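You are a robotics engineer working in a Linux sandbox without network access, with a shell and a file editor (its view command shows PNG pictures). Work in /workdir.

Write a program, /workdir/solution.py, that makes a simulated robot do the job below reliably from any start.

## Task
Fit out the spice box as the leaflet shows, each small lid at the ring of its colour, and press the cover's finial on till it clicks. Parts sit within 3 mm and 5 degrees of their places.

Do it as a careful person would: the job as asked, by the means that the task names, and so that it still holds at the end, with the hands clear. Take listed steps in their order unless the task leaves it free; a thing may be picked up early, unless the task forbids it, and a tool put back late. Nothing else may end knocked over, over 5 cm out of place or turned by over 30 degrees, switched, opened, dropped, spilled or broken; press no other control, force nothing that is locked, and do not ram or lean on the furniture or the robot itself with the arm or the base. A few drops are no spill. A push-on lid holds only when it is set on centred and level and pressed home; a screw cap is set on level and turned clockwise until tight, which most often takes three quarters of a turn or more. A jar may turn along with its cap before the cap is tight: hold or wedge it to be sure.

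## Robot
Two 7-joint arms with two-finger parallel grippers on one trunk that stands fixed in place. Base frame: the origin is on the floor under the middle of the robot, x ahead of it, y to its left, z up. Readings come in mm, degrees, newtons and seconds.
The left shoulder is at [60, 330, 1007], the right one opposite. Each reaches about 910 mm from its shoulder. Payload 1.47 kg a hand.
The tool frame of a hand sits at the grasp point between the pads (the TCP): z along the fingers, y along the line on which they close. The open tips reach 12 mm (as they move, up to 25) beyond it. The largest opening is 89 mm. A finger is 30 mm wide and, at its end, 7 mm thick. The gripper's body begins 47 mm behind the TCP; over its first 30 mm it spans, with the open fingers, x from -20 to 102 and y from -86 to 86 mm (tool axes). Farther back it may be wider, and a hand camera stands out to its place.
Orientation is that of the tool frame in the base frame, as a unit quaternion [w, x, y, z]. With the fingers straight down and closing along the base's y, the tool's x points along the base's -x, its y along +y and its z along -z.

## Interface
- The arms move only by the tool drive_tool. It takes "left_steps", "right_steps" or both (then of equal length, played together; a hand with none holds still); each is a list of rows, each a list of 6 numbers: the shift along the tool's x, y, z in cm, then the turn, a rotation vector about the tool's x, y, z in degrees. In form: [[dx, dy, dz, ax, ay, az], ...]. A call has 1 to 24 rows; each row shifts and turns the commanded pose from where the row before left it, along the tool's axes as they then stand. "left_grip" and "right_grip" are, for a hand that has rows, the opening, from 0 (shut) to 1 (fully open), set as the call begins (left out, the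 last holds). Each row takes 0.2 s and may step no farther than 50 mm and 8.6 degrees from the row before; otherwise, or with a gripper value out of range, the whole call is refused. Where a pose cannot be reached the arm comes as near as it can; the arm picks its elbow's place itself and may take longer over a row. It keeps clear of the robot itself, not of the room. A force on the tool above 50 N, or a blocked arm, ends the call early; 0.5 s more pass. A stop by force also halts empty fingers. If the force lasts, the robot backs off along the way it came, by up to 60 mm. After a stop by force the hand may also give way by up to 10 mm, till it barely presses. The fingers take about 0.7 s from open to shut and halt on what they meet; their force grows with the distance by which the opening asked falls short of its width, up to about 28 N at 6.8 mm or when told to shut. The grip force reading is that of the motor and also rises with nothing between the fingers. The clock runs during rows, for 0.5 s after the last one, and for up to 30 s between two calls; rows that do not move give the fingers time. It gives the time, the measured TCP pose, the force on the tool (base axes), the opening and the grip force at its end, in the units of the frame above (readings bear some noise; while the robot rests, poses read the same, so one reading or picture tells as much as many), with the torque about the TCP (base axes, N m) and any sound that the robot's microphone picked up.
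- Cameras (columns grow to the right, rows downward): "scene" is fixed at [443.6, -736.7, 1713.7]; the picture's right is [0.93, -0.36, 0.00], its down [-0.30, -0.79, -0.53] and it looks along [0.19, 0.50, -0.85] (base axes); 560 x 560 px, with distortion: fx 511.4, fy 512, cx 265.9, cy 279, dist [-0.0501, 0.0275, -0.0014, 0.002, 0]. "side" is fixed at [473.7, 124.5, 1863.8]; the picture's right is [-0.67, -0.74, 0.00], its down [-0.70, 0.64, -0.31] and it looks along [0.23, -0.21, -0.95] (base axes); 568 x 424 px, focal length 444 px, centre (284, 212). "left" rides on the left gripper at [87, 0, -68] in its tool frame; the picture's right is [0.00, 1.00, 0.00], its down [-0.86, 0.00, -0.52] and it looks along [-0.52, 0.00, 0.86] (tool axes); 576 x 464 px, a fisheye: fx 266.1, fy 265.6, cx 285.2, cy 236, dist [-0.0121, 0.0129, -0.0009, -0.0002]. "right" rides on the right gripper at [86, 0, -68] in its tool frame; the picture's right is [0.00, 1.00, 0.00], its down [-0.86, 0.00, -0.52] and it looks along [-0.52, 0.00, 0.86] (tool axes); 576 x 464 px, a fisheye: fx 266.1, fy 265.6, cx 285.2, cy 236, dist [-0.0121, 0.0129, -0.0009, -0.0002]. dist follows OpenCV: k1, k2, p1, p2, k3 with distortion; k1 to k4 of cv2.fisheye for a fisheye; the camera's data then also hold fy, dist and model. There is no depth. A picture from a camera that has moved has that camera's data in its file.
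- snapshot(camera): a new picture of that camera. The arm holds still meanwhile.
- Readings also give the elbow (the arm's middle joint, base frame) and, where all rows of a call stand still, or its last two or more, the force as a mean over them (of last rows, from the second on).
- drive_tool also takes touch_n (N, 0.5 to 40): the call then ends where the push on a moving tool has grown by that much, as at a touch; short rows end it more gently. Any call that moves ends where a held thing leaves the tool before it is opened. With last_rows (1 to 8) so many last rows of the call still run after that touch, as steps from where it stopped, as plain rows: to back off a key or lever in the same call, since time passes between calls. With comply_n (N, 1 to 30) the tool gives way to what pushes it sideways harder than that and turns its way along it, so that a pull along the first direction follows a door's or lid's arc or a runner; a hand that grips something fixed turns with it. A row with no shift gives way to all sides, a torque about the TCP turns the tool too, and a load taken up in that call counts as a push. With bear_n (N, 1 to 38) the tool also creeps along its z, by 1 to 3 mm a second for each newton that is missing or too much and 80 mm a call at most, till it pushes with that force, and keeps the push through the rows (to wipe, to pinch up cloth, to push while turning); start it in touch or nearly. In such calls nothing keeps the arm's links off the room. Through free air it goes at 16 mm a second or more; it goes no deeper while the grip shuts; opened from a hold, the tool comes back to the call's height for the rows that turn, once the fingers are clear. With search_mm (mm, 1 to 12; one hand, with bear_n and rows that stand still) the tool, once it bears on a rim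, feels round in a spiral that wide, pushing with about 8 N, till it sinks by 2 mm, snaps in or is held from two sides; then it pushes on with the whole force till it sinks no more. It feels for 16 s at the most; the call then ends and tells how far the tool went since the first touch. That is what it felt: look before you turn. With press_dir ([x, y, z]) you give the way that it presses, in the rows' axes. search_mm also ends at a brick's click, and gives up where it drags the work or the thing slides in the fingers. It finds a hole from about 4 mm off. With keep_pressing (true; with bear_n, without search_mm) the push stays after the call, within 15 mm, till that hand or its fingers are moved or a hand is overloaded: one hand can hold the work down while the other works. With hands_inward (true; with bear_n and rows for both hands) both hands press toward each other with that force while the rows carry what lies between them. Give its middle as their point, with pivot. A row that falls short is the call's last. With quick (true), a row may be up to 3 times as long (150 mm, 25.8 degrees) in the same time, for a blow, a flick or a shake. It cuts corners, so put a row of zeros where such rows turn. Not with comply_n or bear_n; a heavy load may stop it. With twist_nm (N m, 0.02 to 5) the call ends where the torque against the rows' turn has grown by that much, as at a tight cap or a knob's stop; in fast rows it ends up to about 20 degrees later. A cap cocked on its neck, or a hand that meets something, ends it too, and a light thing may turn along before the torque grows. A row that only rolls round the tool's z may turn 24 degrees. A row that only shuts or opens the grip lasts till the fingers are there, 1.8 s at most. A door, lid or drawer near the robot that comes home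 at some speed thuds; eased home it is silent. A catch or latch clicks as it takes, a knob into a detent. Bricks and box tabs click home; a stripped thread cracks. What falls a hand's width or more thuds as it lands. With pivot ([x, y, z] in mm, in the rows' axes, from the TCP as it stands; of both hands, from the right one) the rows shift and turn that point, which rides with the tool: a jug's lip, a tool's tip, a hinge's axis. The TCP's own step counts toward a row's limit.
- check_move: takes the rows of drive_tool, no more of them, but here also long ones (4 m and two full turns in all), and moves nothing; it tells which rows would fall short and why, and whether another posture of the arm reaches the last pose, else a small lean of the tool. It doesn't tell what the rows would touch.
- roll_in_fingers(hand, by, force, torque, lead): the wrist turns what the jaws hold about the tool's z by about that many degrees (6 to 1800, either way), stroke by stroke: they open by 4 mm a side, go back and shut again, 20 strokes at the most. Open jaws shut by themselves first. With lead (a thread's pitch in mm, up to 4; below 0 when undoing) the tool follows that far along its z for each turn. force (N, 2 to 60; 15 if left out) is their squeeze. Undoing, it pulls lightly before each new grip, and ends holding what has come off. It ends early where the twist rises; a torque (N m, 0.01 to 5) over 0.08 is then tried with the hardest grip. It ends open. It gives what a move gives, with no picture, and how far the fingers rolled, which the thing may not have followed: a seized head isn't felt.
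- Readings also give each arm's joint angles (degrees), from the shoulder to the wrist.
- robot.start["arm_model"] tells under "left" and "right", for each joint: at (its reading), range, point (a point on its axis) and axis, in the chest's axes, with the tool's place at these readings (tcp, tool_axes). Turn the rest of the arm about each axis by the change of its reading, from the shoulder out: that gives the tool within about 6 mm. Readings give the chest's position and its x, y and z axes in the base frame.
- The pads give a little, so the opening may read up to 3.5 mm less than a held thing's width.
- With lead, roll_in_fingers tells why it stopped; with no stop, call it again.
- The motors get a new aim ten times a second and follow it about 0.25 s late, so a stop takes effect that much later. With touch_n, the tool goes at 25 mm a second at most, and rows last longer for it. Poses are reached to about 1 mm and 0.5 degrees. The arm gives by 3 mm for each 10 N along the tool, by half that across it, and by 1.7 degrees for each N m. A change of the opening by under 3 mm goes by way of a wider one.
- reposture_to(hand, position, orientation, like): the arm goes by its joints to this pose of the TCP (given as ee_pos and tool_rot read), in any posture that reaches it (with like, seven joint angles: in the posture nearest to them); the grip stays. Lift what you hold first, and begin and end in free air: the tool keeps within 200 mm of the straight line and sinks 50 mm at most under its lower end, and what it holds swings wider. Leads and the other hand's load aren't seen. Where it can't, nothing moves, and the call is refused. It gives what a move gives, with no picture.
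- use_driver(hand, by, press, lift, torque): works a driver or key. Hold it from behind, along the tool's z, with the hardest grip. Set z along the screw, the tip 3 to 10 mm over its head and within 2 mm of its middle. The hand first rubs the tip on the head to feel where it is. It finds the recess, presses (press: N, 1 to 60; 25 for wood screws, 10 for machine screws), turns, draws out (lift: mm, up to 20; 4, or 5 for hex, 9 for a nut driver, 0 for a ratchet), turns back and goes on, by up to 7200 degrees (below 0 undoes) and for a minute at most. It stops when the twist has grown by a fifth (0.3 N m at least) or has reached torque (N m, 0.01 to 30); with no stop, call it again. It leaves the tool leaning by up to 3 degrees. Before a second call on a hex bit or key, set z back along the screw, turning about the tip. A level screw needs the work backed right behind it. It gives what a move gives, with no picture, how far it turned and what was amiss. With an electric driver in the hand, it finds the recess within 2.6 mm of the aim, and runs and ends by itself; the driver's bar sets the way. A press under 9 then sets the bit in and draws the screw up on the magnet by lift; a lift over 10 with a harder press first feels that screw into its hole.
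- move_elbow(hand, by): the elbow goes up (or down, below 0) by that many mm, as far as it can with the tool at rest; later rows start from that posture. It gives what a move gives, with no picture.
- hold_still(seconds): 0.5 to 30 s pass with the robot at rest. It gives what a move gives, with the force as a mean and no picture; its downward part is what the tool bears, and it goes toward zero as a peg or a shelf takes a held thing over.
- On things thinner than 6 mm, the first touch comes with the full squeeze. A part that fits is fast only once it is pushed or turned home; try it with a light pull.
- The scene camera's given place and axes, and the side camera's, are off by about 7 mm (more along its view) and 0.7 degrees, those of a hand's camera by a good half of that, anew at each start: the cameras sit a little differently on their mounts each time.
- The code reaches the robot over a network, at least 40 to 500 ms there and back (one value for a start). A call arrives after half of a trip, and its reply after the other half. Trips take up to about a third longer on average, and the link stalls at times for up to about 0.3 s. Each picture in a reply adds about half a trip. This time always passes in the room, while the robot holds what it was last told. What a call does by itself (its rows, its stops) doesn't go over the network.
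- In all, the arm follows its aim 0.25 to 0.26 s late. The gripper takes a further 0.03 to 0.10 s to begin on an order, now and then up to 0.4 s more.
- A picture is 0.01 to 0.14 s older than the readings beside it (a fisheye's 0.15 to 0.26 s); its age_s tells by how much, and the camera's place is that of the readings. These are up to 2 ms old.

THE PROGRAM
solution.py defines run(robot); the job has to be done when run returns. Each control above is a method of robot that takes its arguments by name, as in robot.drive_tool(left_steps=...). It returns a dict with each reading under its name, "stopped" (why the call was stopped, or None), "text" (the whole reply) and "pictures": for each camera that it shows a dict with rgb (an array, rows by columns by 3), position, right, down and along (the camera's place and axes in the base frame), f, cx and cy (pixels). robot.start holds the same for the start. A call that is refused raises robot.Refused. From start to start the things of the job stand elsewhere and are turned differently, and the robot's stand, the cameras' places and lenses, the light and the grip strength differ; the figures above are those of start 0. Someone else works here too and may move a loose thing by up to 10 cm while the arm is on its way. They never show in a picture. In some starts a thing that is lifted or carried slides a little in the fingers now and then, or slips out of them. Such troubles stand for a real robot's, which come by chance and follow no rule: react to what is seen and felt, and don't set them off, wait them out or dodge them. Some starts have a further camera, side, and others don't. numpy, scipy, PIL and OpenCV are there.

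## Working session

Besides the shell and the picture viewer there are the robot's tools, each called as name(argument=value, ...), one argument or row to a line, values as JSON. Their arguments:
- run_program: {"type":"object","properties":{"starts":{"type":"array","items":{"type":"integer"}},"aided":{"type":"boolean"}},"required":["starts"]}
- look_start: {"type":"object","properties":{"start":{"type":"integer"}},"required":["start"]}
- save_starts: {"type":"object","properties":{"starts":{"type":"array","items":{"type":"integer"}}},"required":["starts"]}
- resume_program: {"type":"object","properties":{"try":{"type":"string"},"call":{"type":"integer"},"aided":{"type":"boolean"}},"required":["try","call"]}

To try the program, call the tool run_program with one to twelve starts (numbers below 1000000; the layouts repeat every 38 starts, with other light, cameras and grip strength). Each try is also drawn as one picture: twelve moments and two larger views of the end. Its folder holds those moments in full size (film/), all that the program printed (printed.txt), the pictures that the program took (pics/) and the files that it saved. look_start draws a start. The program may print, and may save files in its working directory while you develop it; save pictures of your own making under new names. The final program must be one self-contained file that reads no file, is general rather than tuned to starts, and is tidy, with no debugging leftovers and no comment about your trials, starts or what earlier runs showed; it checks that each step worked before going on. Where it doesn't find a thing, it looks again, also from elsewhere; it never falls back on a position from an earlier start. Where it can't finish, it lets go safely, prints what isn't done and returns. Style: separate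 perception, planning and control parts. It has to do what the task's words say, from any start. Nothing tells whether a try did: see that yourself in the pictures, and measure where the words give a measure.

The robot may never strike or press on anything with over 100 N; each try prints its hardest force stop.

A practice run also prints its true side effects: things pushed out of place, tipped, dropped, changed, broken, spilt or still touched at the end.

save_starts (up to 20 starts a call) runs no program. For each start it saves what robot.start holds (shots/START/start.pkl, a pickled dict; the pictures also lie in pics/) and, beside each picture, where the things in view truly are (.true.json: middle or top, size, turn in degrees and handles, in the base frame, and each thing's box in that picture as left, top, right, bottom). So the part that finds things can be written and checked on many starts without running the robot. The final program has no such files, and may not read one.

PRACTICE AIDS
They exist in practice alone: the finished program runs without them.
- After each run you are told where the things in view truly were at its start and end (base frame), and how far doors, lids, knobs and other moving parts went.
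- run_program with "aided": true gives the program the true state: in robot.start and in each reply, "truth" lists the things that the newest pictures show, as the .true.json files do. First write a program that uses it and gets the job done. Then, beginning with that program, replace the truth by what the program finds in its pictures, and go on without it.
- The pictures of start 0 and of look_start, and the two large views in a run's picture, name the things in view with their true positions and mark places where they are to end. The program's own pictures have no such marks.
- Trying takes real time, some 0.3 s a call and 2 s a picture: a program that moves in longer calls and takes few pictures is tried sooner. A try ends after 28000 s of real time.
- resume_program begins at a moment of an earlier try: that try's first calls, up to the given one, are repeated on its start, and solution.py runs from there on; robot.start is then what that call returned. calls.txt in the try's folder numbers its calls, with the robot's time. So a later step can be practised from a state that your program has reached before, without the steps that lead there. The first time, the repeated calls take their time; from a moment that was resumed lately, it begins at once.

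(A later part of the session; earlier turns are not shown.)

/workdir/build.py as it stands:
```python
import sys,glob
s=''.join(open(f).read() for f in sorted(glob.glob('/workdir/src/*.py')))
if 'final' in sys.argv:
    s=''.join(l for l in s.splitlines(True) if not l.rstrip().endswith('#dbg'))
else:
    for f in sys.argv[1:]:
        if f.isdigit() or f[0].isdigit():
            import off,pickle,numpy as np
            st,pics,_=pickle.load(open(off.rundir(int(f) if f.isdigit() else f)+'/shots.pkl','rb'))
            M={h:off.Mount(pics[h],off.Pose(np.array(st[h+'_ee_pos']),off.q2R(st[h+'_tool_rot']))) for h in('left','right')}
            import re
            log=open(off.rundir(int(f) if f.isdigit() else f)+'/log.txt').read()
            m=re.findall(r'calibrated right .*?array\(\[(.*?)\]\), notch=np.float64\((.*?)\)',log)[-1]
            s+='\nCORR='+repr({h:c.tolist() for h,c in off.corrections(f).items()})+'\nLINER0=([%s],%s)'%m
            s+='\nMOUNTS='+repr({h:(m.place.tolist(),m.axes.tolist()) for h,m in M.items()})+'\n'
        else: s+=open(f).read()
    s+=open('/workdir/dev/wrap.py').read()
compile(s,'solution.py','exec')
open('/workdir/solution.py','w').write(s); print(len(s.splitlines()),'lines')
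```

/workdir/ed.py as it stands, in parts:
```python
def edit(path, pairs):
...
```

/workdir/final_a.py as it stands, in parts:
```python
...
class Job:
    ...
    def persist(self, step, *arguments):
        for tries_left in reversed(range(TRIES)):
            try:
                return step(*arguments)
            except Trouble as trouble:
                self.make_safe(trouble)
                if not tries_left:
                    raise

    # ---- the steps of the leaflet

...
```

run_program(
  starts=[114,115,116,117,118,119,120,121,122,123,124,126],
)

```text
start 114: the program ran to its end; ended at 1055 s after 694 calls; force stops 0; side effects: none; picture: runs/036_start114/film.png
truly, at the start (base frame, mm): spice box middle [770.0, -150.0, 755.0], turned -90.0 degrees; wooden liner middle [873.0, 129.0, 748.0], turned -64.0 degrees; spice cup middle [584.0, 243.0, 758.0], turned -67.0 degrees; white cup lid middle [655.0, -383.0, 753.0], turned -85.0 degrees; spice cup middle [570.0, 164.0, 758.0], turned -79.0 degrees; red cup lid middle [578.0, -459.0, 753.0], turned -105.0 degrees; spice cup middle [569.0, 88.0, 758.0], turned -95.0 degrees; orange cup lid middle [660.0, -570.0, 753.0], turned -93.0 degrees; spice cup middle [588.0, 17.0, 758.0], turned -87.0 degrees; yellow cup lid middle [568.0, -285.0, 753.0], turned -93.0 degrees; spice cup middle [661.0, 248.0, 758.0], turned -91.0 degrees; green cup lid middle [657.0, -479.0, 753.0], turned -80.0 degrees; spice cup middle [684.0, 172.0, 758.0], turned -112.0 degrees; blue cup lid middle [578.0, -566.0, 753.0], turned -62.0 degrees; spice cup middle [699.0, 72.0, 758.0], turned -74.0 degrees; purple cup lid middle [568.0, -373.0, 753.0], turned -93.0 degrees
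truly, at the end (base frame, mm): spice box middle [770.0, -150.0, 755.0], turned -90.0 degrees; wooden liner middle [770.0, -149.0, 752.0], turned -90.0 degrees; spice cup middle [703.0, -149.0, 762.0], turned -110.0 degrees; white cup lid middle [771.0, -149.0, 787.0], turned -67.0 degrees; spice cup middle [728.0, -96.0, 762.0], turned -104.0 degrees; red cup lid middle [833.0, -119.0, 787.0], turned 152.0 degrees; spice cup middle [786.0, -216.0, 762.0], turned -125.0 degrees; orange cup lid middle [786.0, -83.0, 787.0], turned -52.0 degrees; spice cup middle [786.0, -83.0, 762.0], turned -113.0 degrees; yellow cup lid middle [729.0, -95.0, 787.0], turned -78.0 degrees; spice cup middle [729.0, -202.0, 762.0], turned -123.0 degrees; green cup lid middle [703.0, -148.0, 787.0], turned -50.0 degrees; spice cup middle [771.0, -149.0, 762.0], turned -134.0 degrees; blue cup lid middle [730.0, -202.0, 787.0], turned -25.0 degrees; spice cup middle [833.0, -178.0, 762.0], turned -63.0 degrees; purple cup lid middle [787.0, -216.0, 787.0], turned -80.0 degrees

start 115: the program ran to its end; ended at 1130 s after 647 calls; force stops 0; side effects: none; picture: runs/036_start115/film.png
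truly, at the start (base frame, mm): spice box middle [770.0, -150.0, 755.0], turned -90.0 degrees; wooden liner middle [845.0, 168.0, 748.0], turned -77.0 degrees; spice cup middle [600.0, 281.0, 758.0], turned -93.0 degrees; white cup lid middle [658.0, -382.0, 753.0], turned -87.0 degrees; spice cup middle [590.0, 199.0, 758.0], turned -107.0 degrees; red cup lid middle [577.0, -466.0, 753.0], turned -78.0 degrees; spice cup middle [595.0, 91.0, 758.0], turned -78.0 degrees; orange cup lid middle [702.0, -580.0, 753.0], turned -74.0 degrees; spice cup middle [587.0, -54.0, 758.0], turned -115.0 degrees; yellow cup lid middle [571.0, -325.0, 753.0], turned -87.0 degrees; spice cup middle [688.0, 294.0, 758.0], turned -89.0 degrees; green cup lid middle [650.0, -469.0, 753.0], turned -91.0 degrees; spice cup middle [683.0, 182.0, 758.0], turned -100.0 degrees; blue cup lid middle [626.0, -572.0, 753.0], turned -91.0 degrees; spice cup middle [670.0, 80.0, 758.0], turned -94.0 degrees; purple cup lid middle [589.0, -395.0, 753.0], turned -88.0 degrees
truly, at the end (base frame, mm): spice box middle [770.0, -150.0, 755.0], turned -90.0 degrees; wooden liner middle [769.0, -150.0, 752.0], turned -90.0 degrees; spice cup middle [701.0, -150.0, 762.0], turned -140.0 degrees; white cup lid middle [770.0, -151.0, 787.0], turned -68.0 degrees; spice cup middle [726.0, -96.0, 762.0], turned -131.0 degrees; red cup lid middle [831.0, -120.0, 787.0], turned -47.0 degrees; spice cup middle [784.0, -217.0, 762.0], turned -107.0 degrees; orange cup lid middle [785.0, -83.0, 787.0], turned -35.0 degrees; spice cup middle [831.0, -179.0, 762.0], turned -103.0 degrees; yellow cup lid middle [726.0, -96.0, 787.0], turned -68.0 degrees; spice cup middle [728.0, -203.0, 762.0], turned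 -124.0 degrees; green cup lid middle [700.0, -150.0, 787.0], turned -62.0 degrees; spice cup middle [770.0, -151.0, 762.0], turned -126.0 degrees; blue cup lid middle [729.0, -202.0, 787.0], turned -57.0 degrees; spice cup middle [785.0, -83.0, 762.0], turned -119.0 degrees; purple cup lid middle [784.0, -217.0, 787.0], turned -71.0 degrees

start 116: the program ran to its end; ended at 1117 s after 689 calls; force stops 0; side effects: none; picture: runs/036_start116/film.png
truly, at the start (base frame, mm): spice box middle [777.0, -150.0, 755.0], turned -91.0 degrees; wooden liner middle [805.0, 124.0, 748.0], turned -65.0 degrees; spice cup middle [640.0, 306.0, 758.0], turned -103.0 degrees; white cup lid middle [653.0, -375.0, 753.0], turned -101.0 degrees; spice cup middle [568.0, 172.0, 758.0], turned -98.0 degrees; red cup lid middle [585.0, -459.0, 753.0], turned -89.0 degrees; spice cup middle [586.0, 85.0, 758.0], turned -69.0 degrees; orange cup lid middle [728.0, -582.0, 753.0], turned -66.0 degrees; spice cup middle [582.0, -17.0, 758.0], turned -105.0 degrees; yellow cup lid middle [562.0, -320.0, 753.0], turned -85.0 degrees; spice cup middle [729.0, 291.0, 758.0], turned -62.0 degrees; green cup lid middle [674.0, -448.0, 753.0], turned -98.0 degrees; spice cup middle [652.0, 193.0, 758.0], turned -100.0 degrees; blue cup lid middle [640.0, -548.0, 753.0], turned -58.0 degrees; spice cup middle [662.0, 78.0, 758.0], turned -90.0 degrees; purple cup lid middle [577.0, -385.0, 753.0], turned -89.0 degrees
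truly, at the end (base frame, mm): spice box middle [777.0, -150.0, 755.0], turned -91.0 degrees; wooden liner middle [777.0, -150.0, 752.0], turned -91.0 degrees; spice cup middle [709.0, -148.0, 762.0], turned -143.0 degrees; white cup lid middle [778.0, -149.0, 787.0], turned -83.0 degrees; spice cup middle [736.0, -95.0, 762.0], turned -126.0 degrees; red cup lid middle [840.0, -122.0, 787.0], turned -60.0 degrees; spice cup middle [792.0, -216.0, 762.0], turned -92.0 degrees; orange cup lid middle [794.0, -83.0, 787.0], turned -27.0 degrees; spice cup middle [839.0, -180.0, 762.0], turned -95.0 degrees; yellow cup lid middle [737.0, -95.0, 787.0], turned -64.0 degrees; spice cup middle [734.0, -202.0, 762.0], turned -97.0 degrees; green cup lid middle [710.0, -148.0, 787.0], turned -72.0 degrees; spice cup middle [778.0, -150.0, 762.0], turned -128.0 degrees; blue cup lid middle [734.0, -202.0, 787.0], turned -26.0 degrees; spice cup middle [794.0, -84.0, 762.0], turned -116.0 degrees; purple cup lid middle [793.0, -216.0, 787.0], turned -74.0 degrees

start 117: the program ran to its end; ended at 859 s after 549 calls; force stops 0; side effects: none; picture: runs/036_start117/film.png
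truly, at the start (base frame, mm): spice box middle [770.0, -150.0, 755.0], turned -90.0 degrees; wooden liner middle [832.0, 108.0, 748.0], turned -73.0 degrees; spice cup middle [661.0, 304.0, 758.0], turned -98.0 degrees; white cup lid middle [682.0, -364.0, 753.0], turned -84.0 degrees; spice cup middle [570.0, 192.0, 758.0], turned -89.0 degrees; red cup lid middle [579.0, -463.0, 753.0], turned -103.0 degrees; spice cup middle [565.0, 81.0, 758.0], turned -100.0 degrees; orange cup lid middle [664.0, -585.0, 753.0], turned -117.0 degrees; spice cup middle [578.0, -33.0, 758.0], turned -109.0 degrees; yellow cup lid middle [575.0, -320.0, 753.0], turned -69.0 degrees; spice cup middle [584.0, 262.0, 758.0], turned -94.0 degrees; green cup lid middle [661.0, -482.0, 753.0], turned -83.0 degrees; spice cup middle [657.0, 194.0, 758.0], turned -101.0 degrees; blue cup lid middle [575.0, -583.0, 753.0], turned -74.0 degrees; spice cup middle [637.0, 69.0, 758.0], turned -107.0 degrees; purple cup lid middle [586.0, -390.0, 753.0], turned -90.0 degrees
truly, at the end (base frame, mm): spice box middle [770.0, -150.0, 755.0], turned -90.0 degrees; wooden liner middle [771.0, -150.0, 752.0], turned -90.0 degrees; spice cup middle [703.0, -149.0, 762.0], turned -139.0 degrees; white cup lid middle [771.0, -150.0, 787.0], turned -66.0 degrees; spice cup middle [729.0, -97.0, 762.0], turned -115.0 degrees; red cup lid middle [834.0, -119.0, 787.0], turned -73.0 degrees; spice cup middle [787.0, -216.0, 762.0], turned -131.0 degrees; orange cup lid middle [786.0, -84.0, 787.0], turned -75.0 degrees; spice cup middle [832.0, -179.0, 762.0], turned -99.0 degrees; yellow cup lid middle [730.0, -97.0, 787.0], turned -50.0 degrees; spice cup middle [729.0, -203.0, 762.0], turned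 -134.0 degrees; green cup lid middle [703.0, -149.0, 787.0], turned -54.0 degrees; spice cup middle [771.0, -150.0, 762.0], turned -129.0 degrees; blue cup lid middle [730.0, -203.0, 787.0], turned -37.0 degrees; spice cup middle [786.0, -84.0, 762.0], turned -134.0 degrees; purple cup lid middle [787.0, -216.0, 787.0], turned -74.0 degrees

start 118: the program ran to its end; ended at 937 s after 542 calls; force stops 0; side effects: none; picture: runs/036_start118/film.png
truly, at the start (base frame, mm): spice box middle [792.0, -149.0, 755.0], turned -92.0 degrees; wooden liner middle [887.0, 147.0, 748.0], turned -38.0 degrees; spice cup middle [664.0, 313.0, 758.0], turned -68.0 degrees; white cup lid middle [660.0, -382.0, 753.0], turned -89.0 degrees; spice cup middle [578.0, 196.0, 758.0], turned -89.0 degrees; red cup lid middle [564.0, -455.0, 753.0], turned -84.0 degrees; spice cup middle [585.0, 128.0, 758.0], turned -78.0 degrees; orange cup lid middle [666.0, -541.0, 753.0], turned -86.0 degrees; spice cup middle [588.0, -93.0, 758.0], turned -62.0 degrees; yellow cup lid middle [581.0, -314.0, 753.0], turned -99.0 degrees; spice cup middle [657.0, 228.0, 758.0], turned -100.0 degrees; green cup lid middle [646.0, -456.0, 753.0], turned -85.0 degrees; spice cup middle [664.0, 163.0, 758.0], turned -91.0 degrees; blue cup lid middle [593.0, -545.0, 753.0], turned -112.0 degrees; spice cup middle [567.0, 35.0, 758.0], turned -106.0 degrees; purple cup lid middle [592.0, -383.0, 753.0], turned -90.0 degrees
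truly, at the end (base frame, mm): spice box middle [792.0, -149.0, 755.0], turned -92.0 degrees; wooden liner middle [792.0, -149.0, 752.0], turned -92.0 degrees; spice cup middle [725.0, -146.0, 762.0], turned -114.0 degrees; white cup lid middle [793.0, -148.0, 787.0], turned -69.0 degrees; spice cup middle [749.0, -200.0, 762.0], turned -123.0 degrees; red cup lid middle [856.0, -121.0, 787.0], turned -56.0 degrees; spice cup middle [805.0, -215.0, 762.0], turned -113.0 degrees; orange cup lid middle [811.0, -82.0, 787.0], turned -48.0 degrees; spice cup middle [855.0, -121.0, 762.0], turned -71.0 degrees; yellow cup lid middle [753.0, -94.0, 787.0], turned -82.0 degrees; spice cup middle [753.0, -94.0, 762.0], turned -126.0 degrees; green cup lid middle [726.0, -146.0, 787.0], turned -57.0 degrees; spice cup middle [793.0, -149.0, 762.0], turned -114.0 degrees; blue cup lid middle [749.0, -200.0, 787.0], turned -80.0 degrees; spice cup middle [810.0, -82.0, 762.0], turned -135.0 degrees; purple cup lid middle [806.0, -215.0, 787.0], turned -75.0 degrees

start 119: the program ran to its end; ended at 1045 s after 540 calls; force stops 0; side effects: none; picture: runs/036_start119/film.png
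truly, at the start (base frame, mm): spice box middle [770.0, -153.0, 755.0], turned -91.0 degrees; wooden liner middle [805.0, 124.0, 748.0], turned -65.0 degrees; spice cup middle [567.0, 237.0, 758.0], turned -75.0 degrees; white cup lid middle [669.0, -369.0, 753.0], turned -99.0 degrees; spice cup middle [588.0, 162.0, 758.0], turned -104.0 degrees; red cup lid middle [583.0, -466.0, 753.0], turned -58.0 degrees; spice cup middle [585.0, 86.0, 758.0], turned -95.0 degrees; orange cup lid middle [710.0, -589.0, 753.0], turned -84.0 degrees; spice cup middle [588.0, 15.0, 758.0], turned -100.0 degrees; yellow cup lid middle [591.0, -252.0, 753.0], turned -56.0 degrees; spice cup middle [644.0, 246.0, 758.0], turned -70.0 degrees; green cup lid middle [666.0, -486.0, 753.0], turned -105.0 degrees; spice cup middle [662.0, 158.0, 758.0], turned -90.0 degrees; blue cup lid middle [637.0, -569.0, 753.0], turned -77.0 degrees; spice cup middle [657.0, 73.0, 758.0], turned -86.0 degrees; purple cup lid middle [577.0, -353.0, 753.0], turned -70.0 degrees
truly, at the end (base frame, mm): spice box middle [771.0, -153.0, 755.0], turned -91.0 degrees; wooden liner middle [770.0, -152.0, 752.0], turned -91.0 degrees; spice cup middle [703.0, -151.0, 762.0], turned -118.0 degrees; white cup lid middle [770.0, -152.0, 787.0], turned -82.0 degrees; spice cup middle [729.0, -98.0, 762.0], turned -127.0 degrees; red cup lid middle [833.0, -124.0, 787.0], turned -29.0 degrees; spice cup middle [785.0, -218.0, 762.0], turned -125.0 degrees; orange cup lid middle [787.0, -86.0, 787.0], turned -44.0 degrees; spice cup middle [831.0, -183.0, 762.0], turned -93.0 degrees; yellow cup lid middle [729.0, -97.0, 787.0], turned -45.0 degrees; spice cup middle [726.0, -204.0, 762.0], turned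 -103.0 degrees; green cup lid middle [703.0, -151.0, 787.0], turned -75.0 degrees; spice cup middle [770.0, -153.0, 762.0], turned -113.0 degrees; blue cup lid middle [726.0, -204.0, 787.0], turned -44.0 degrees; spice cup middle [787.0, -86.0, 762.0], turned -112.0 degrees; purple cup lid middle [785.0, -218.0, 787.0], turned -59.0 degrees

start 120: the program ran to its end; ended at 1350 s after 830 calls; force stops 0; side effects: none; picture: runs/036_start120/film.png
truly, at the start (base frame, mm): spice box middle [770.0, -150.0, 755.0], turned -90.0 degrees; wooden liner middle [815.0, 147.0, 748.0], turned -56.0 degrees; spice cup middle [563.0, 251.0, 758.0], turned -96.0 degrees; white cup lid middle [669.0, -392.0, 753.0], turned -86.0 degrees; spice cup middle [586.0, 172.0, 758.0], turned -86.0 degrees; red cup lid middle [575.0, -475.0, 753.0], turned -89.0 degrees; spice cup middle [597.0, 103.0, 758.0], turned -99.0 degrees; orange cup lid middle [659.0, -551.0, 753.0], turned -92.0 degrees; spice cup middle [605.0, -85.0, 758.0], turned -119.0 degrees; yellow cup lid middle [615.0, -229.0, 753.0], turned -94.0 degrees; spice cup middle [631.0, 254.0, 758.0], turned -104.0 degrees; green cup lid middle [646.0, -478.0, 753.0], turned -72.0 degrees; spice cup middle [662.0, 158.0, 758.0], turned -90.0 degrees; blue cup lid middle [714.0, -636.0, 753.0], turned -53.0 degrees; spice cup middle [589.0, 20.0, 758.0], turned -85.0 degrees; purple cup lid middle [580.0, -321.0, 753.0], turned -90.0 degrees
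truly, at the end (base frame, mm): spice box middle [770.0, -150.0, 755.0], turned -90.0 degrees; wooden liner middle [769.0, -150.0, 752.0], turned -89.0 degrees; spice cup middle [701.0, -151.0, 762.0], turned -150.0 degrees; white cup lid middle [770.0, -149.0, 787.0], turned -67.0 degrees; spice cup middle [726.0, -96.0, 762.0], turned -108.0 degrees; red cup lid middle [831.0, -120.0, 787.0], turned -59.0 degrees; spice cup middle [785.0, -216.0, 762.0], turned -139.0 degrees; orange cup lid middle [784.0, -84.0, 787.0], turned -55.0 degrees; spice cup middle [831.0, -120.0, 762.0], turned -133.0 degrees; yellow cup lid middle [726.0, -96.0, 787.0], turned -83.0 degrees; spice cup middle [728.0, -203.0, 762.0], turned -136.0 degrees; green cup lid middle [701.0, -150.0, 787.0], turned -42.0 degrees; spice cup middle [769.0, -149.0, 762.0], turned -113.0 degrees; blue cup lid middle [728.0, -203.0, 787.0], turned -18.0 degrees; spice cup middle [783.0, -84.0, 762.0], turned -112.0 degrees; purple cup lid middle [786.0, -216.0, 787.0], turned -82.0 degrees

start 121: the program ran to its end; ended at 1006 s after 647 calls; force stops 0; side effects: none; picture: runs/036_start121/film.png
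truly, at the start (base frame, mm): spice box middle [770.0, -150.0, 755.0], turned -90.0 degrees; wooden liner middle [805.0, 124.0, 748.0], turned -65.0 degrees; spice cup middle [588.0, 286.0, 758.0], turned -96.0 degrees; white cup lid middle [651.0, -391.0, 753.0], turned -95.0 degrees; spice cup middle [588.0, 180.0, 758.0], turned -105.0 degrees; red cup lid middle [587.0, -474.0, 753.0], turned -89.0 degrees; spice cup middle [599.0, 111.0, 758.0], turned -89.0 degrees; orange cup lid middle [673.0, -542.0, 753.0], turned -95.0 degrees; spice cup middle [591.0, -19.0, 758.0], turned -74.0 degrees; yellow cup lid middle [589.0, -314.0, 753.0], turned -76.0 degrees; spice cup middle [680.0, 293.0, 758.0], turned -106.0 degrees; green cup lid middle [666.0, -474.0, 753.0], turned -89.0 degrees; spice cup middle [662.0, 158.0, 758.0], turned -90.0 degrees; blue cup lid middle [583.0, -561.0, 753.0], turned -63.0 degrees; spice cup middle [662.0, 78.0, 758.0], turned -90.0 degrees; purple cup lid middle [581.0, -407.0, 753.0], turned -92.0 degrees
truly, at the end (base frame, mm): spice box middle [770.0, -150.0, 755.0], turned -90.0 degrees; wooden liner middle [769.0, -151.0, 752.0], turned -89.0 degrees; spice cup middle [701.0, -152.0, 762.0], turned -141.0 degrees; white cup lid middle [771.0, -151.0, 787.0], turned -75.0 degrees; spice cup middle [727.0, -99.0, 762.0], turned -119.0 degrees; red cup lid middle [831.0, -119.0, 787.0], turned -59.0 degrees; spice cup middle [786.0, -216.0, 762.0], turned -117.0 degrees; orange cup lid middle [784.0, -83.0, 787.0], turned -57.0 degrees; spice cup middle [832.0, -179.0, 762.0], turned -61.0 degrees; yellow cup lid middle [727.0, -99.0, 787.0], turned -59.0 degrees; spice cup middle [728.0, -204.0, 762.0], turned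 -141.0 degrees; green cup lid middle [701.0, -152.0, 787.0], turned -60.0 degrees; spice cup middle [770.0, -151.0, 762.0], turned -113.0 degrees; blue cup lid middle [729.0, -204.0, 787.0], turned -28.0 degrees; spice cup middle [784.0, -84.0, 762.0], turned -116.0 degrees; purple cup lid middle [787.0, -217.0, 787.0], turned -74.0 degrees

start 122: the program ran to its end; ended at 894 s after 588 calls; force stops 0; side effects: none; picture: runs/036_start122/film.png
truly, at the start (base frame, mm): spice box middle [770.0, -150.0, 755.0], turned -90.0 degrees; wooden liner middle [833.0, 139.0, 748.0], turned -71.0 degrees; spice cup middle [584.0, 278.0, 758.0], turned -101.0 degrees; white cup lid middle [669.0, -382.0, 753.0], turned -94.0 degrees; spice cup middle [573.0, 165.0, 758.0], turned -69.0 degrees; red cup lid middle [564.0, -463.0, 753.0], turned -89.0 degrees; spice cup middle [572.0, 92.0, 758.0], turned -96.0 degrees; orange cup lid middle [665.0, -562.0, 753.0], turned -59.0 degrees; spice cup middle [586.0, -17.0, 758.0], turned -124.0 degrees; yellow cup lid middle [574.0, -234.0, 753.0], turned -100.0 degrees; spice cup middle [663.0, 260.0, 758.0], turned -95.0 degrees; green cup lid middle [658.0, -457.0, 753.0], turned -102.0 degrees; spice cup middle [665.0, 174.0, 758.0], turned -80.0 degrees; blue cup lid middle [579.0, -599.0, 753.0], turned -86.0 degrees; spice cup middle [667.0, 90.0, 758.0], turned -85.0 degrees; purple cup lid middle [573.0, -357.0, 753.0], turned -101.0 degrees
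truly, at the end (base frame, mm): spice box middle [770.0, -150.0, 755.0], turned -90.0 degrees; wooden liner middle [771.0, -150.0, 752.0], turned -90.0 degrees; spice cup middle [702.0, -151.0, 762.0], turned -143.0 degrees; white cup lid middle [772.0, -151.0, 787.0], turned -75.0 degrees; spice cup middle [728.0, -97.0, 762.0], turned -94.0 degrees; red cup lid middle [833.0, -121.0, 787.0], turned -60.0 degrees; spice cup middle [787.0, -216.0, 762.0], turned -127.0 degrees; orange cup lid middle [786.0, -83.0, 787.0], turned -19.0 degrees; spice cup middle [833.0, -179.0, 762.0], turned -113.0 degrees; yellow cup lid middle [728.0, -97.0, 787.0], turned -92.0 degrees; spice cup middle [730.0, -203.0, 762.0], turned -130.0 degrees; green cup lid middle [703.0, -151.0, 787.0], turned -74.0 degrees; spice cup middle [772.0, -151.0, 762.0], turned -106.0 degrees; blue cup lid middle [730.0, -203.0, 787.0], turned -48.0 degrees; spice cup middle [786.0, -83.0, 762.0], turned -110.0 degrees; purple cup lid middle [787.0, -216.0, 787.0], turned -89.0 degrees

start 123: the program ran to its end; ended at 1089 s after 610 calls; force stops 0; side effects: none; picture: runs/036_start123/film.png
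truly, at the start (base frame, mm): spice box middle [777.0, -148.0, 755.0], turned -89.0 degrees; wooden liner middle [848.0, 122.0, 748.0], turned -60.0 degrees; spice cup middle [658.0, 326.0, 758.0], turned -82.0 degrees; white cup lid middle [662.0, -374.0, 753.0], turned -101.0 degrees; spice cup middle [564.0, 188.0, 758.0], turned -96.0 degrees; red cup lid middle [573.0, -479.0, 753.0], turned -93.0 degrees; spice cup middle [577.0, 115.0, 758.0], turned -113.0 degrees; orange cup lid middle [660.0, -556.0, 753.0], turned -88.0 degrees; spice cup middle [590.0, -12.0, 758.0], turned -102.0 degrees; yellow cup lid middle [593.0, -237.0, 753.0], turned -93.0 degrees; spice cup middle [655.0, 239.0, 758.0], turned -89.0 degrees; green cup lid middle [666.0, -456.0, 753.0], turned -77.0 degrees; spice cup middle [654.0, 160.0, 758.0], turned -80.0 degrees; blue cup lid middle [585.0, -556.0, 753.0], turned -94.0 degrees; spice cup middle [654.0, 65.0, 758.0], turned -84.0 degrees; purple cup lid middle [583.0, -366.0, 753.0], turned -99.0 degrees
truly, at the end (base frame, mm): spice box middle [777.0, -148.0, 755.0], turned -89.0 degrees; wooden liner middle [777.0, -148.0, 752.0], turned -89.0 degrees; spice cup middle [709.0, -150.0, 762.0], turned -122.0 degrees; white cup lid middle [778.0, -149.0, 787.0], turned -82.0 degrees; spice cup middle [733.0, -96.0, 762.0], turned -124.0 degrees; red cup lid middle [839.0, -118.0, 787.0], turned -63.0 degrees; spice cup middle [794.0, -214.0, 762.0], turned -140.0 degrees; orange cup lid middle [791.0, -82.0, 787.0], turned -46.0 degrees; spice cup middle [840.0, -176.0, 762.0], turned -91.0 degrees; yellow cup lid middle [733.0, -96.0, 787.0], turned -83.0 degrees; spice cup middle [736.0, -204.0, 762.0], turned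 -123.0 degrees; green cup lid middle [709.0, -151.0, 787.0], turned -49.0 degrees; spice cup middle [777.0, -149.0, 762.0], turned -108.0 degrees; blue cup lid middle [736.0, -203.0, 787.0], turned -60.0 degrees; spice cup middle [791.0, -82.0, 762.0], turned -111.0 degrees; purple cup lid middle [795.0, -214.0, 787.0], turned -86.0 degrees

start 124: the program ran to its end; ended at 1142 s after 759 calls; force stops 0; side effects: none; picture: runs/036_start124/film.png
truly, at the start (base frame, mm): spice box middle [749.0, -154.0, 755.0], turned -90.0 degrees; wooden liner middle [839.0, 90.0, 748.0], turned -75.0 degrees; spice cup middle [585.0, 278.0, 758.0], turned -79.0 degrees; white cup lid middle [687.0, -374.0, 753.0], turned -110.0 degrees; spice cup middle [571.0, 180.0, 758.0], turned -80.0 degrees; red cup lid middle [586.0, -476.0, 753.0], turned -65.0 degrees; spice cup middle [582.0, 101.0, 758.0], turned -85.0 degrees; orange cup lid middle [662.0, -534.0, 753.0], turned -76.0 degrees; spice cup middle [583.0, -17.0, 758.0], turned -75.0 degrees; yellow cup lid middle [592.0, -290.0, 753.0], turned -110.0 degrees; spice cup middle [724.0, 288.0, 758.0], turned -113.0 degrees; green cup lid middle [665.0, -460.0, 753.0], turned -101.0 degrees; spice cup middle [656.0, 150.0, 758.0], turned -79.0 degrees; blue cup lid middle [580.0, -590.0, 753.0], turned -88.0 degrees; spice cup middle [659.0, 64.0, 758.0], turned -98.0 degrees; purple cup lid middle [570.0, -375.0, 753.0], turned -97.0 degrees
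truly, at the end (base frame, mm): spice box middle [749.0, -154.0, 755.0], turned -90.0 degrees; wooden liner middle [748.0, -153.0, 752.0], turned -89.0 degrees; spice cup middle [680.0, -153.0, 762.0], turned -120.0 degrees; white cup lid middle [749.0, -153.0, 787.0], turned -91.0 degrees; spice cup middle [705.0, -101.0, 762.0], turned -103.0 degrees; red cup lid middle [809.0, -122.0, 787.0], turned -34.0 degrees; spice cup middle [764.0, -219.0, 762.0], turned -115.0 degrees; orange cup lid middle [763.0, -87.0, 787.0], turned -38.0 degrees; spice cup middle [810.0, -182.0, 762.0], turned -63.0 degrees; yellow cup lid middle [705.0, -100.0, 787.0], turned -94.0 degrees; spice cup middle [707.0, -207.0, 762.0], turned -135.0 degrees; green cup lid middle [681.0, -153.0, 787.0], turned -73.0 degrees; spice cup middle [748.0, -153.0, 762.0], turned -104.0 degrees; blue cup lid middle [708.0, -207.0, 787.0], turned -51.0 degrees; spice cup middle [763.0, -87.0, 762.0], turned -121.0 degrees; purple cup lid middle [765.0, -219.0, 787.0], turned -83.0 degrees

start 126: the program ran to its end; ended at 858 s after 539 calls; force stops 0; side effects: none; picture: runs/036_start126/film.png
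truly, at the start (base frame, mm): spice box middle [770.0, -150.0, 755.0], turned -90.0 degrees; wooden liner middle [831.0, 157.0, 748.0], turned -65.0 degrees; spice cup middle [594.0, 279.0, 758.0], turned -111.0 degrees; white cup lid middle [653.0, -369.0, 753.0], turned -87.0 degrees; spice cup middle [589.0, 172.0, 758.0], turned -91.0 degrees; red cup lid middle [570.0, -460.0, 753.0], turned -95.0 degrees; spice cup middle [578.0, 108.0, 758.0], turned -85.0 degrees; orange cup lid middle [665.0, -564.0, 753.0], turned -75.0 degrees; spice cup middle [586.0, 18.0, 758.0], turned -80.0 degrees; yellow cup lid middle [573.0, -283.0, 753.0], turned -77.0 degrees; spice cup middle [662.0, 238.0, 758.0], turned -90.0 degrees; green cup lid middle [646.0, -475.0, 753.0], turned -82.0 degrees; spice cup middle [660.0, 157.0, 758.0], turned -97.0 degrees; blue cup lid middle [583.0, -589.0, 753.0], turned -104.0 degrees; spice cup middle [645.0, 92.0, 758.0], turned -89.0 degrees; purple cup lid middle [583.0, -386.0, 753.0], turned -106.0 degrees
truly, at the end (base frame, mm): spice box middle [770.0, -150.0, 755.0], turned -90.0 degrees; wooden liner middle [770.0, -150.0, 752.0], turned -89.0 degrees; spice cup middle [703.0, -151.0, 762.0], turned -155.0 degrees; white cup lid middle [771.0, -150.0, 787.0], turned -69.0 degrees; spice cup middle [727.0, -98.0, 762.0], turned -115.0 degrees; red cup lid middle [832.0, -120.0, 787.0], turned -66.0 degrees; spice cup middle [786.0, -216.0, 762.0], turned -115.0 degrees; orange cup lid middle [784.0, -84.0, 787.0], turned -36.0 degrees; spice cup middle [832.0, -178.0, 762.0], turned -71.0 degrees; yellow cup lid middle [727.0, -97.0, 787.0], turned -63.0 degrees; spice cup middle [729.0, -203.0, 762.0], turned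 -122.0 degrees; green cup lid middle [703.0, -151.0, 787.0], turned -52.0 degrees; spice cup middle [771.0, -149.0, 762.0], turned -121.0 degrees; blue cup lid middle [730.0, -203.0, 787.0], turned -66.0 degrees; spice cup middle [784.0, -83.0, 762.0], turned -116.0 degrees; purple cup lid middle [787.0, -216.0, 787.0], turned -90.0 degrees
```

```bash
cd /workdir && ls runs/036_start114 runs/036_start114/film; ls runs/036_start114/pics | tail -8; cat runs/036_start*/printed.txt | head; python3 - <<'E'
import cv2,glob,numpy as np
ims=[]
for d in sorted(glob.glob('/workdir/runs/036_*')):
    im=cv2.imread(d+'/film.png'); h,w=im.shape[:2]
    c=cv2.resize(im[600:],(800,250),interpolation=cv2.INTER_AREA); cv2.putText(c,d[-3:],(2,20),0,0.7,(255,255,255),2); ims.append(c)
cv2.imwrite('/workdir/v/c.png',np.vstack([np.hstack(ims[i:i+2]) for i in range(0,12,2)]))
E
```

```text
runs/036_start114:
calls.txt
film
film.png
pics
printed.txt
solution.py

runs/036_start114/film:
00_0s.png
01_37s.png
02_79s.png
03_115s.png
04_165s.png
05_237s.png
06_373s.png
07_512s.png
08_669s.png
09_783s.png
10_920s.png
11_1055s.png
726_right.json
726_right.png
729_right.json
729_right.png
733_right.json
733_right.png
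739_right.json
739_right.png
```

View /workdir/v/c.png

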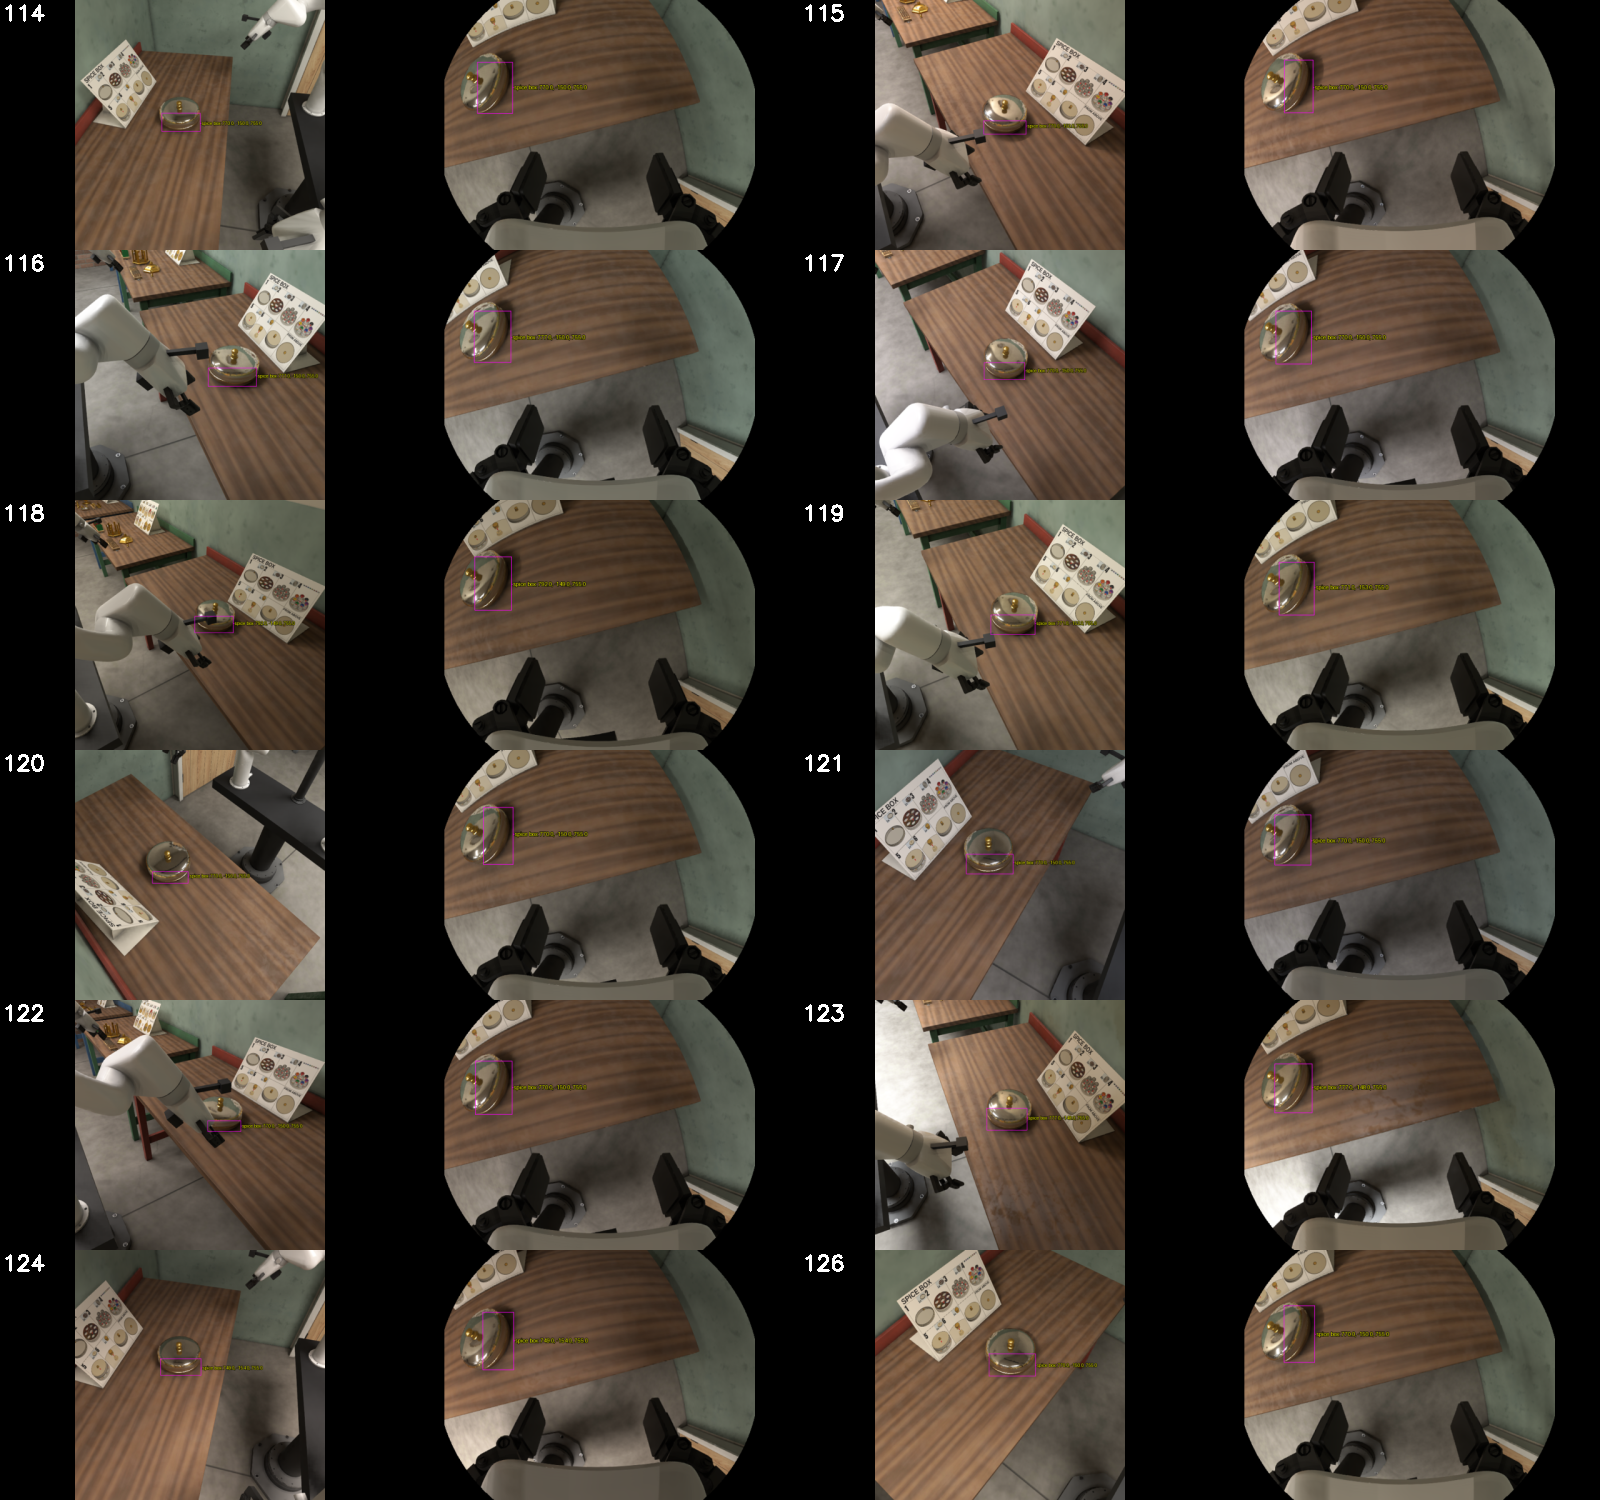

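```bash
cd /workdir && cat > chk.py <<'E'
import cv2,glob,os,sys,numpy as np
ims=[]
for d in sorted(glob.glob(f'/workdir/runs/{sys.argv[1]}_*')):
    F=sorted(glob.glob(d+'/pics/*_right.png'),key=lambda f:int(os.path.basename(f).split('_')[0]))
    def colourful(f):
        h=cv2.cvtColor(cv2.imread(f)[90:330,160:410],cv2.COLOR_BGR2HSV)
        return ((h[...,0]>100)&(h[...,0]<150)&(h[...,1]>90)&(h[...,2]>40)).sum()>900
    f=next(f for f in F[::-1] if colourful(f))
    a=cv2.imread(f)[70:350,145:425].copy(); cv2.putText(a,d.split('start')[1],(2,20),0,0.7,(255,255,255),2)
    b=cv2.resize(cv2.imread(d+'/film.png')[670:800,725:830],(226,280),interpolation=cv2.INTER_CUBIC)
    ims.append(np.hstack([a,b]))
ims+=[ims[0]*0]*(-len(ims)%3)
cv2.imwrite('/workdir/v/c.png',np.vstack([np.hstack(ims[i:i+3]) for i in range(0,len(ims),3)]))
E
python3 chk.py 036
```

```text
(no output)
```

View /workdir/v/c.png

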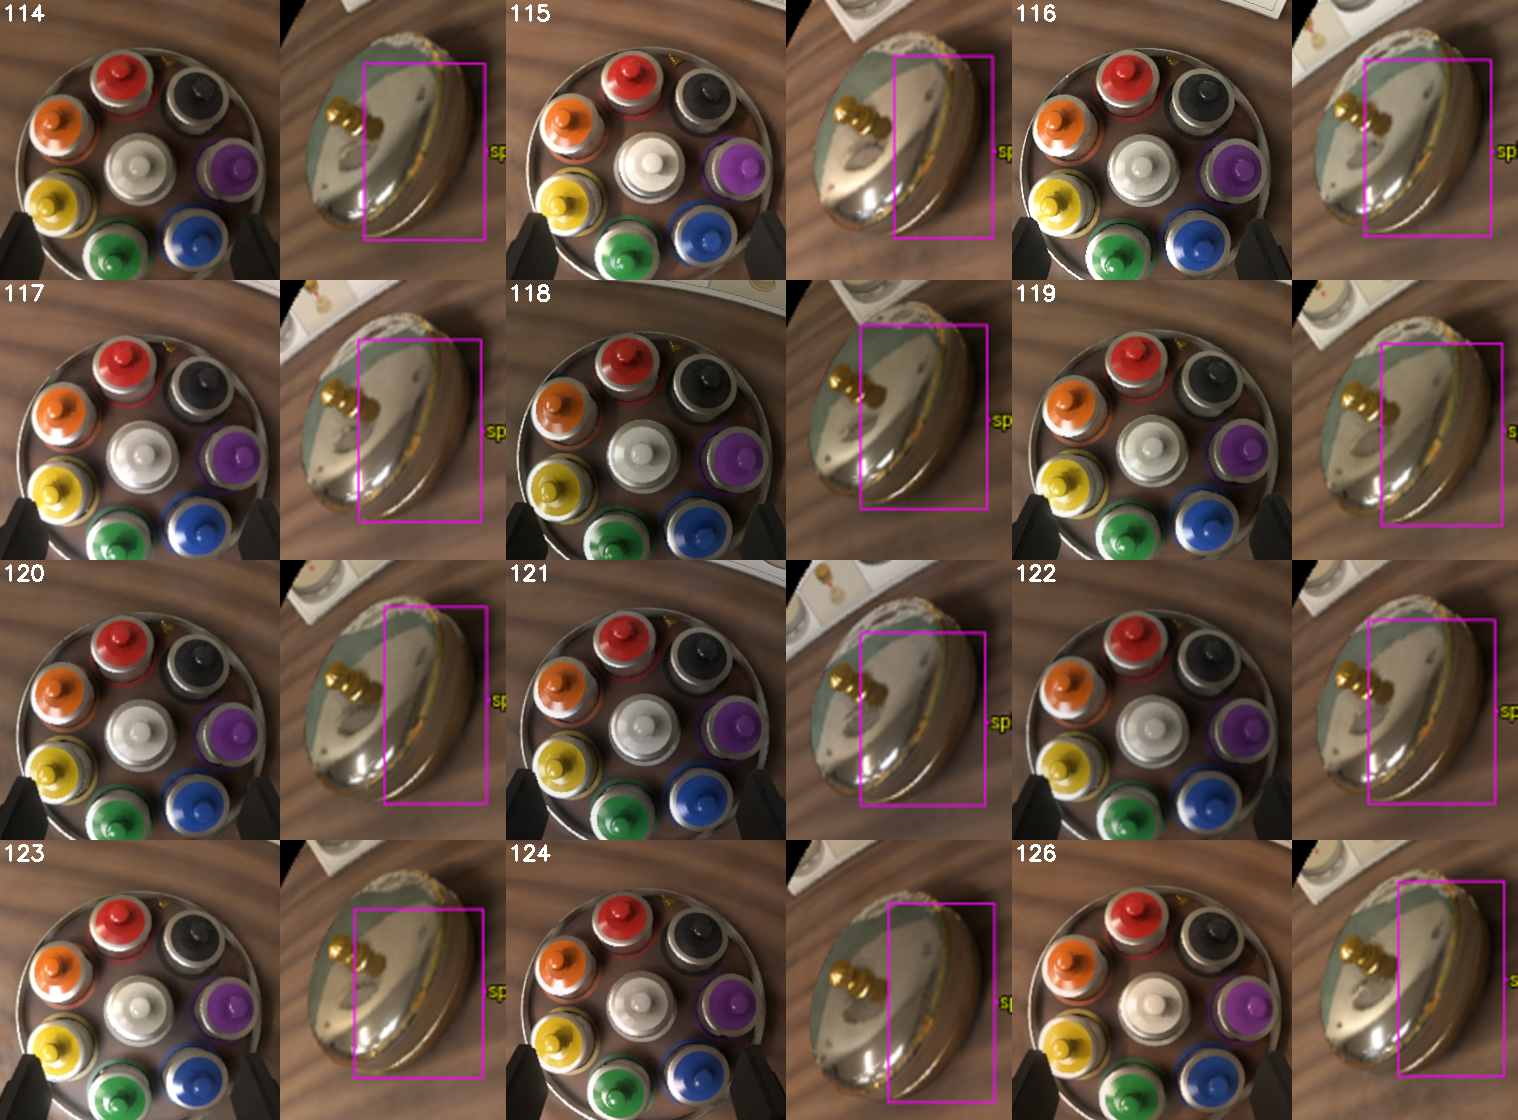

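```bash
cd /workdir && python3 - <<'E'
from ed import edit
edit('src/e_job.py', [('''                if not tries_left:
                    raise
''','''                if not tries_left:
                    raise
                print(f"Trying again: {trouble}.")
''')])
E
python3 build.py final && cp solution.py final_b.py && diff final_a.py final_b.py
```

```text
1897 lines
1657a1658
>                 print(f"Trying again: {trouble}.")
```

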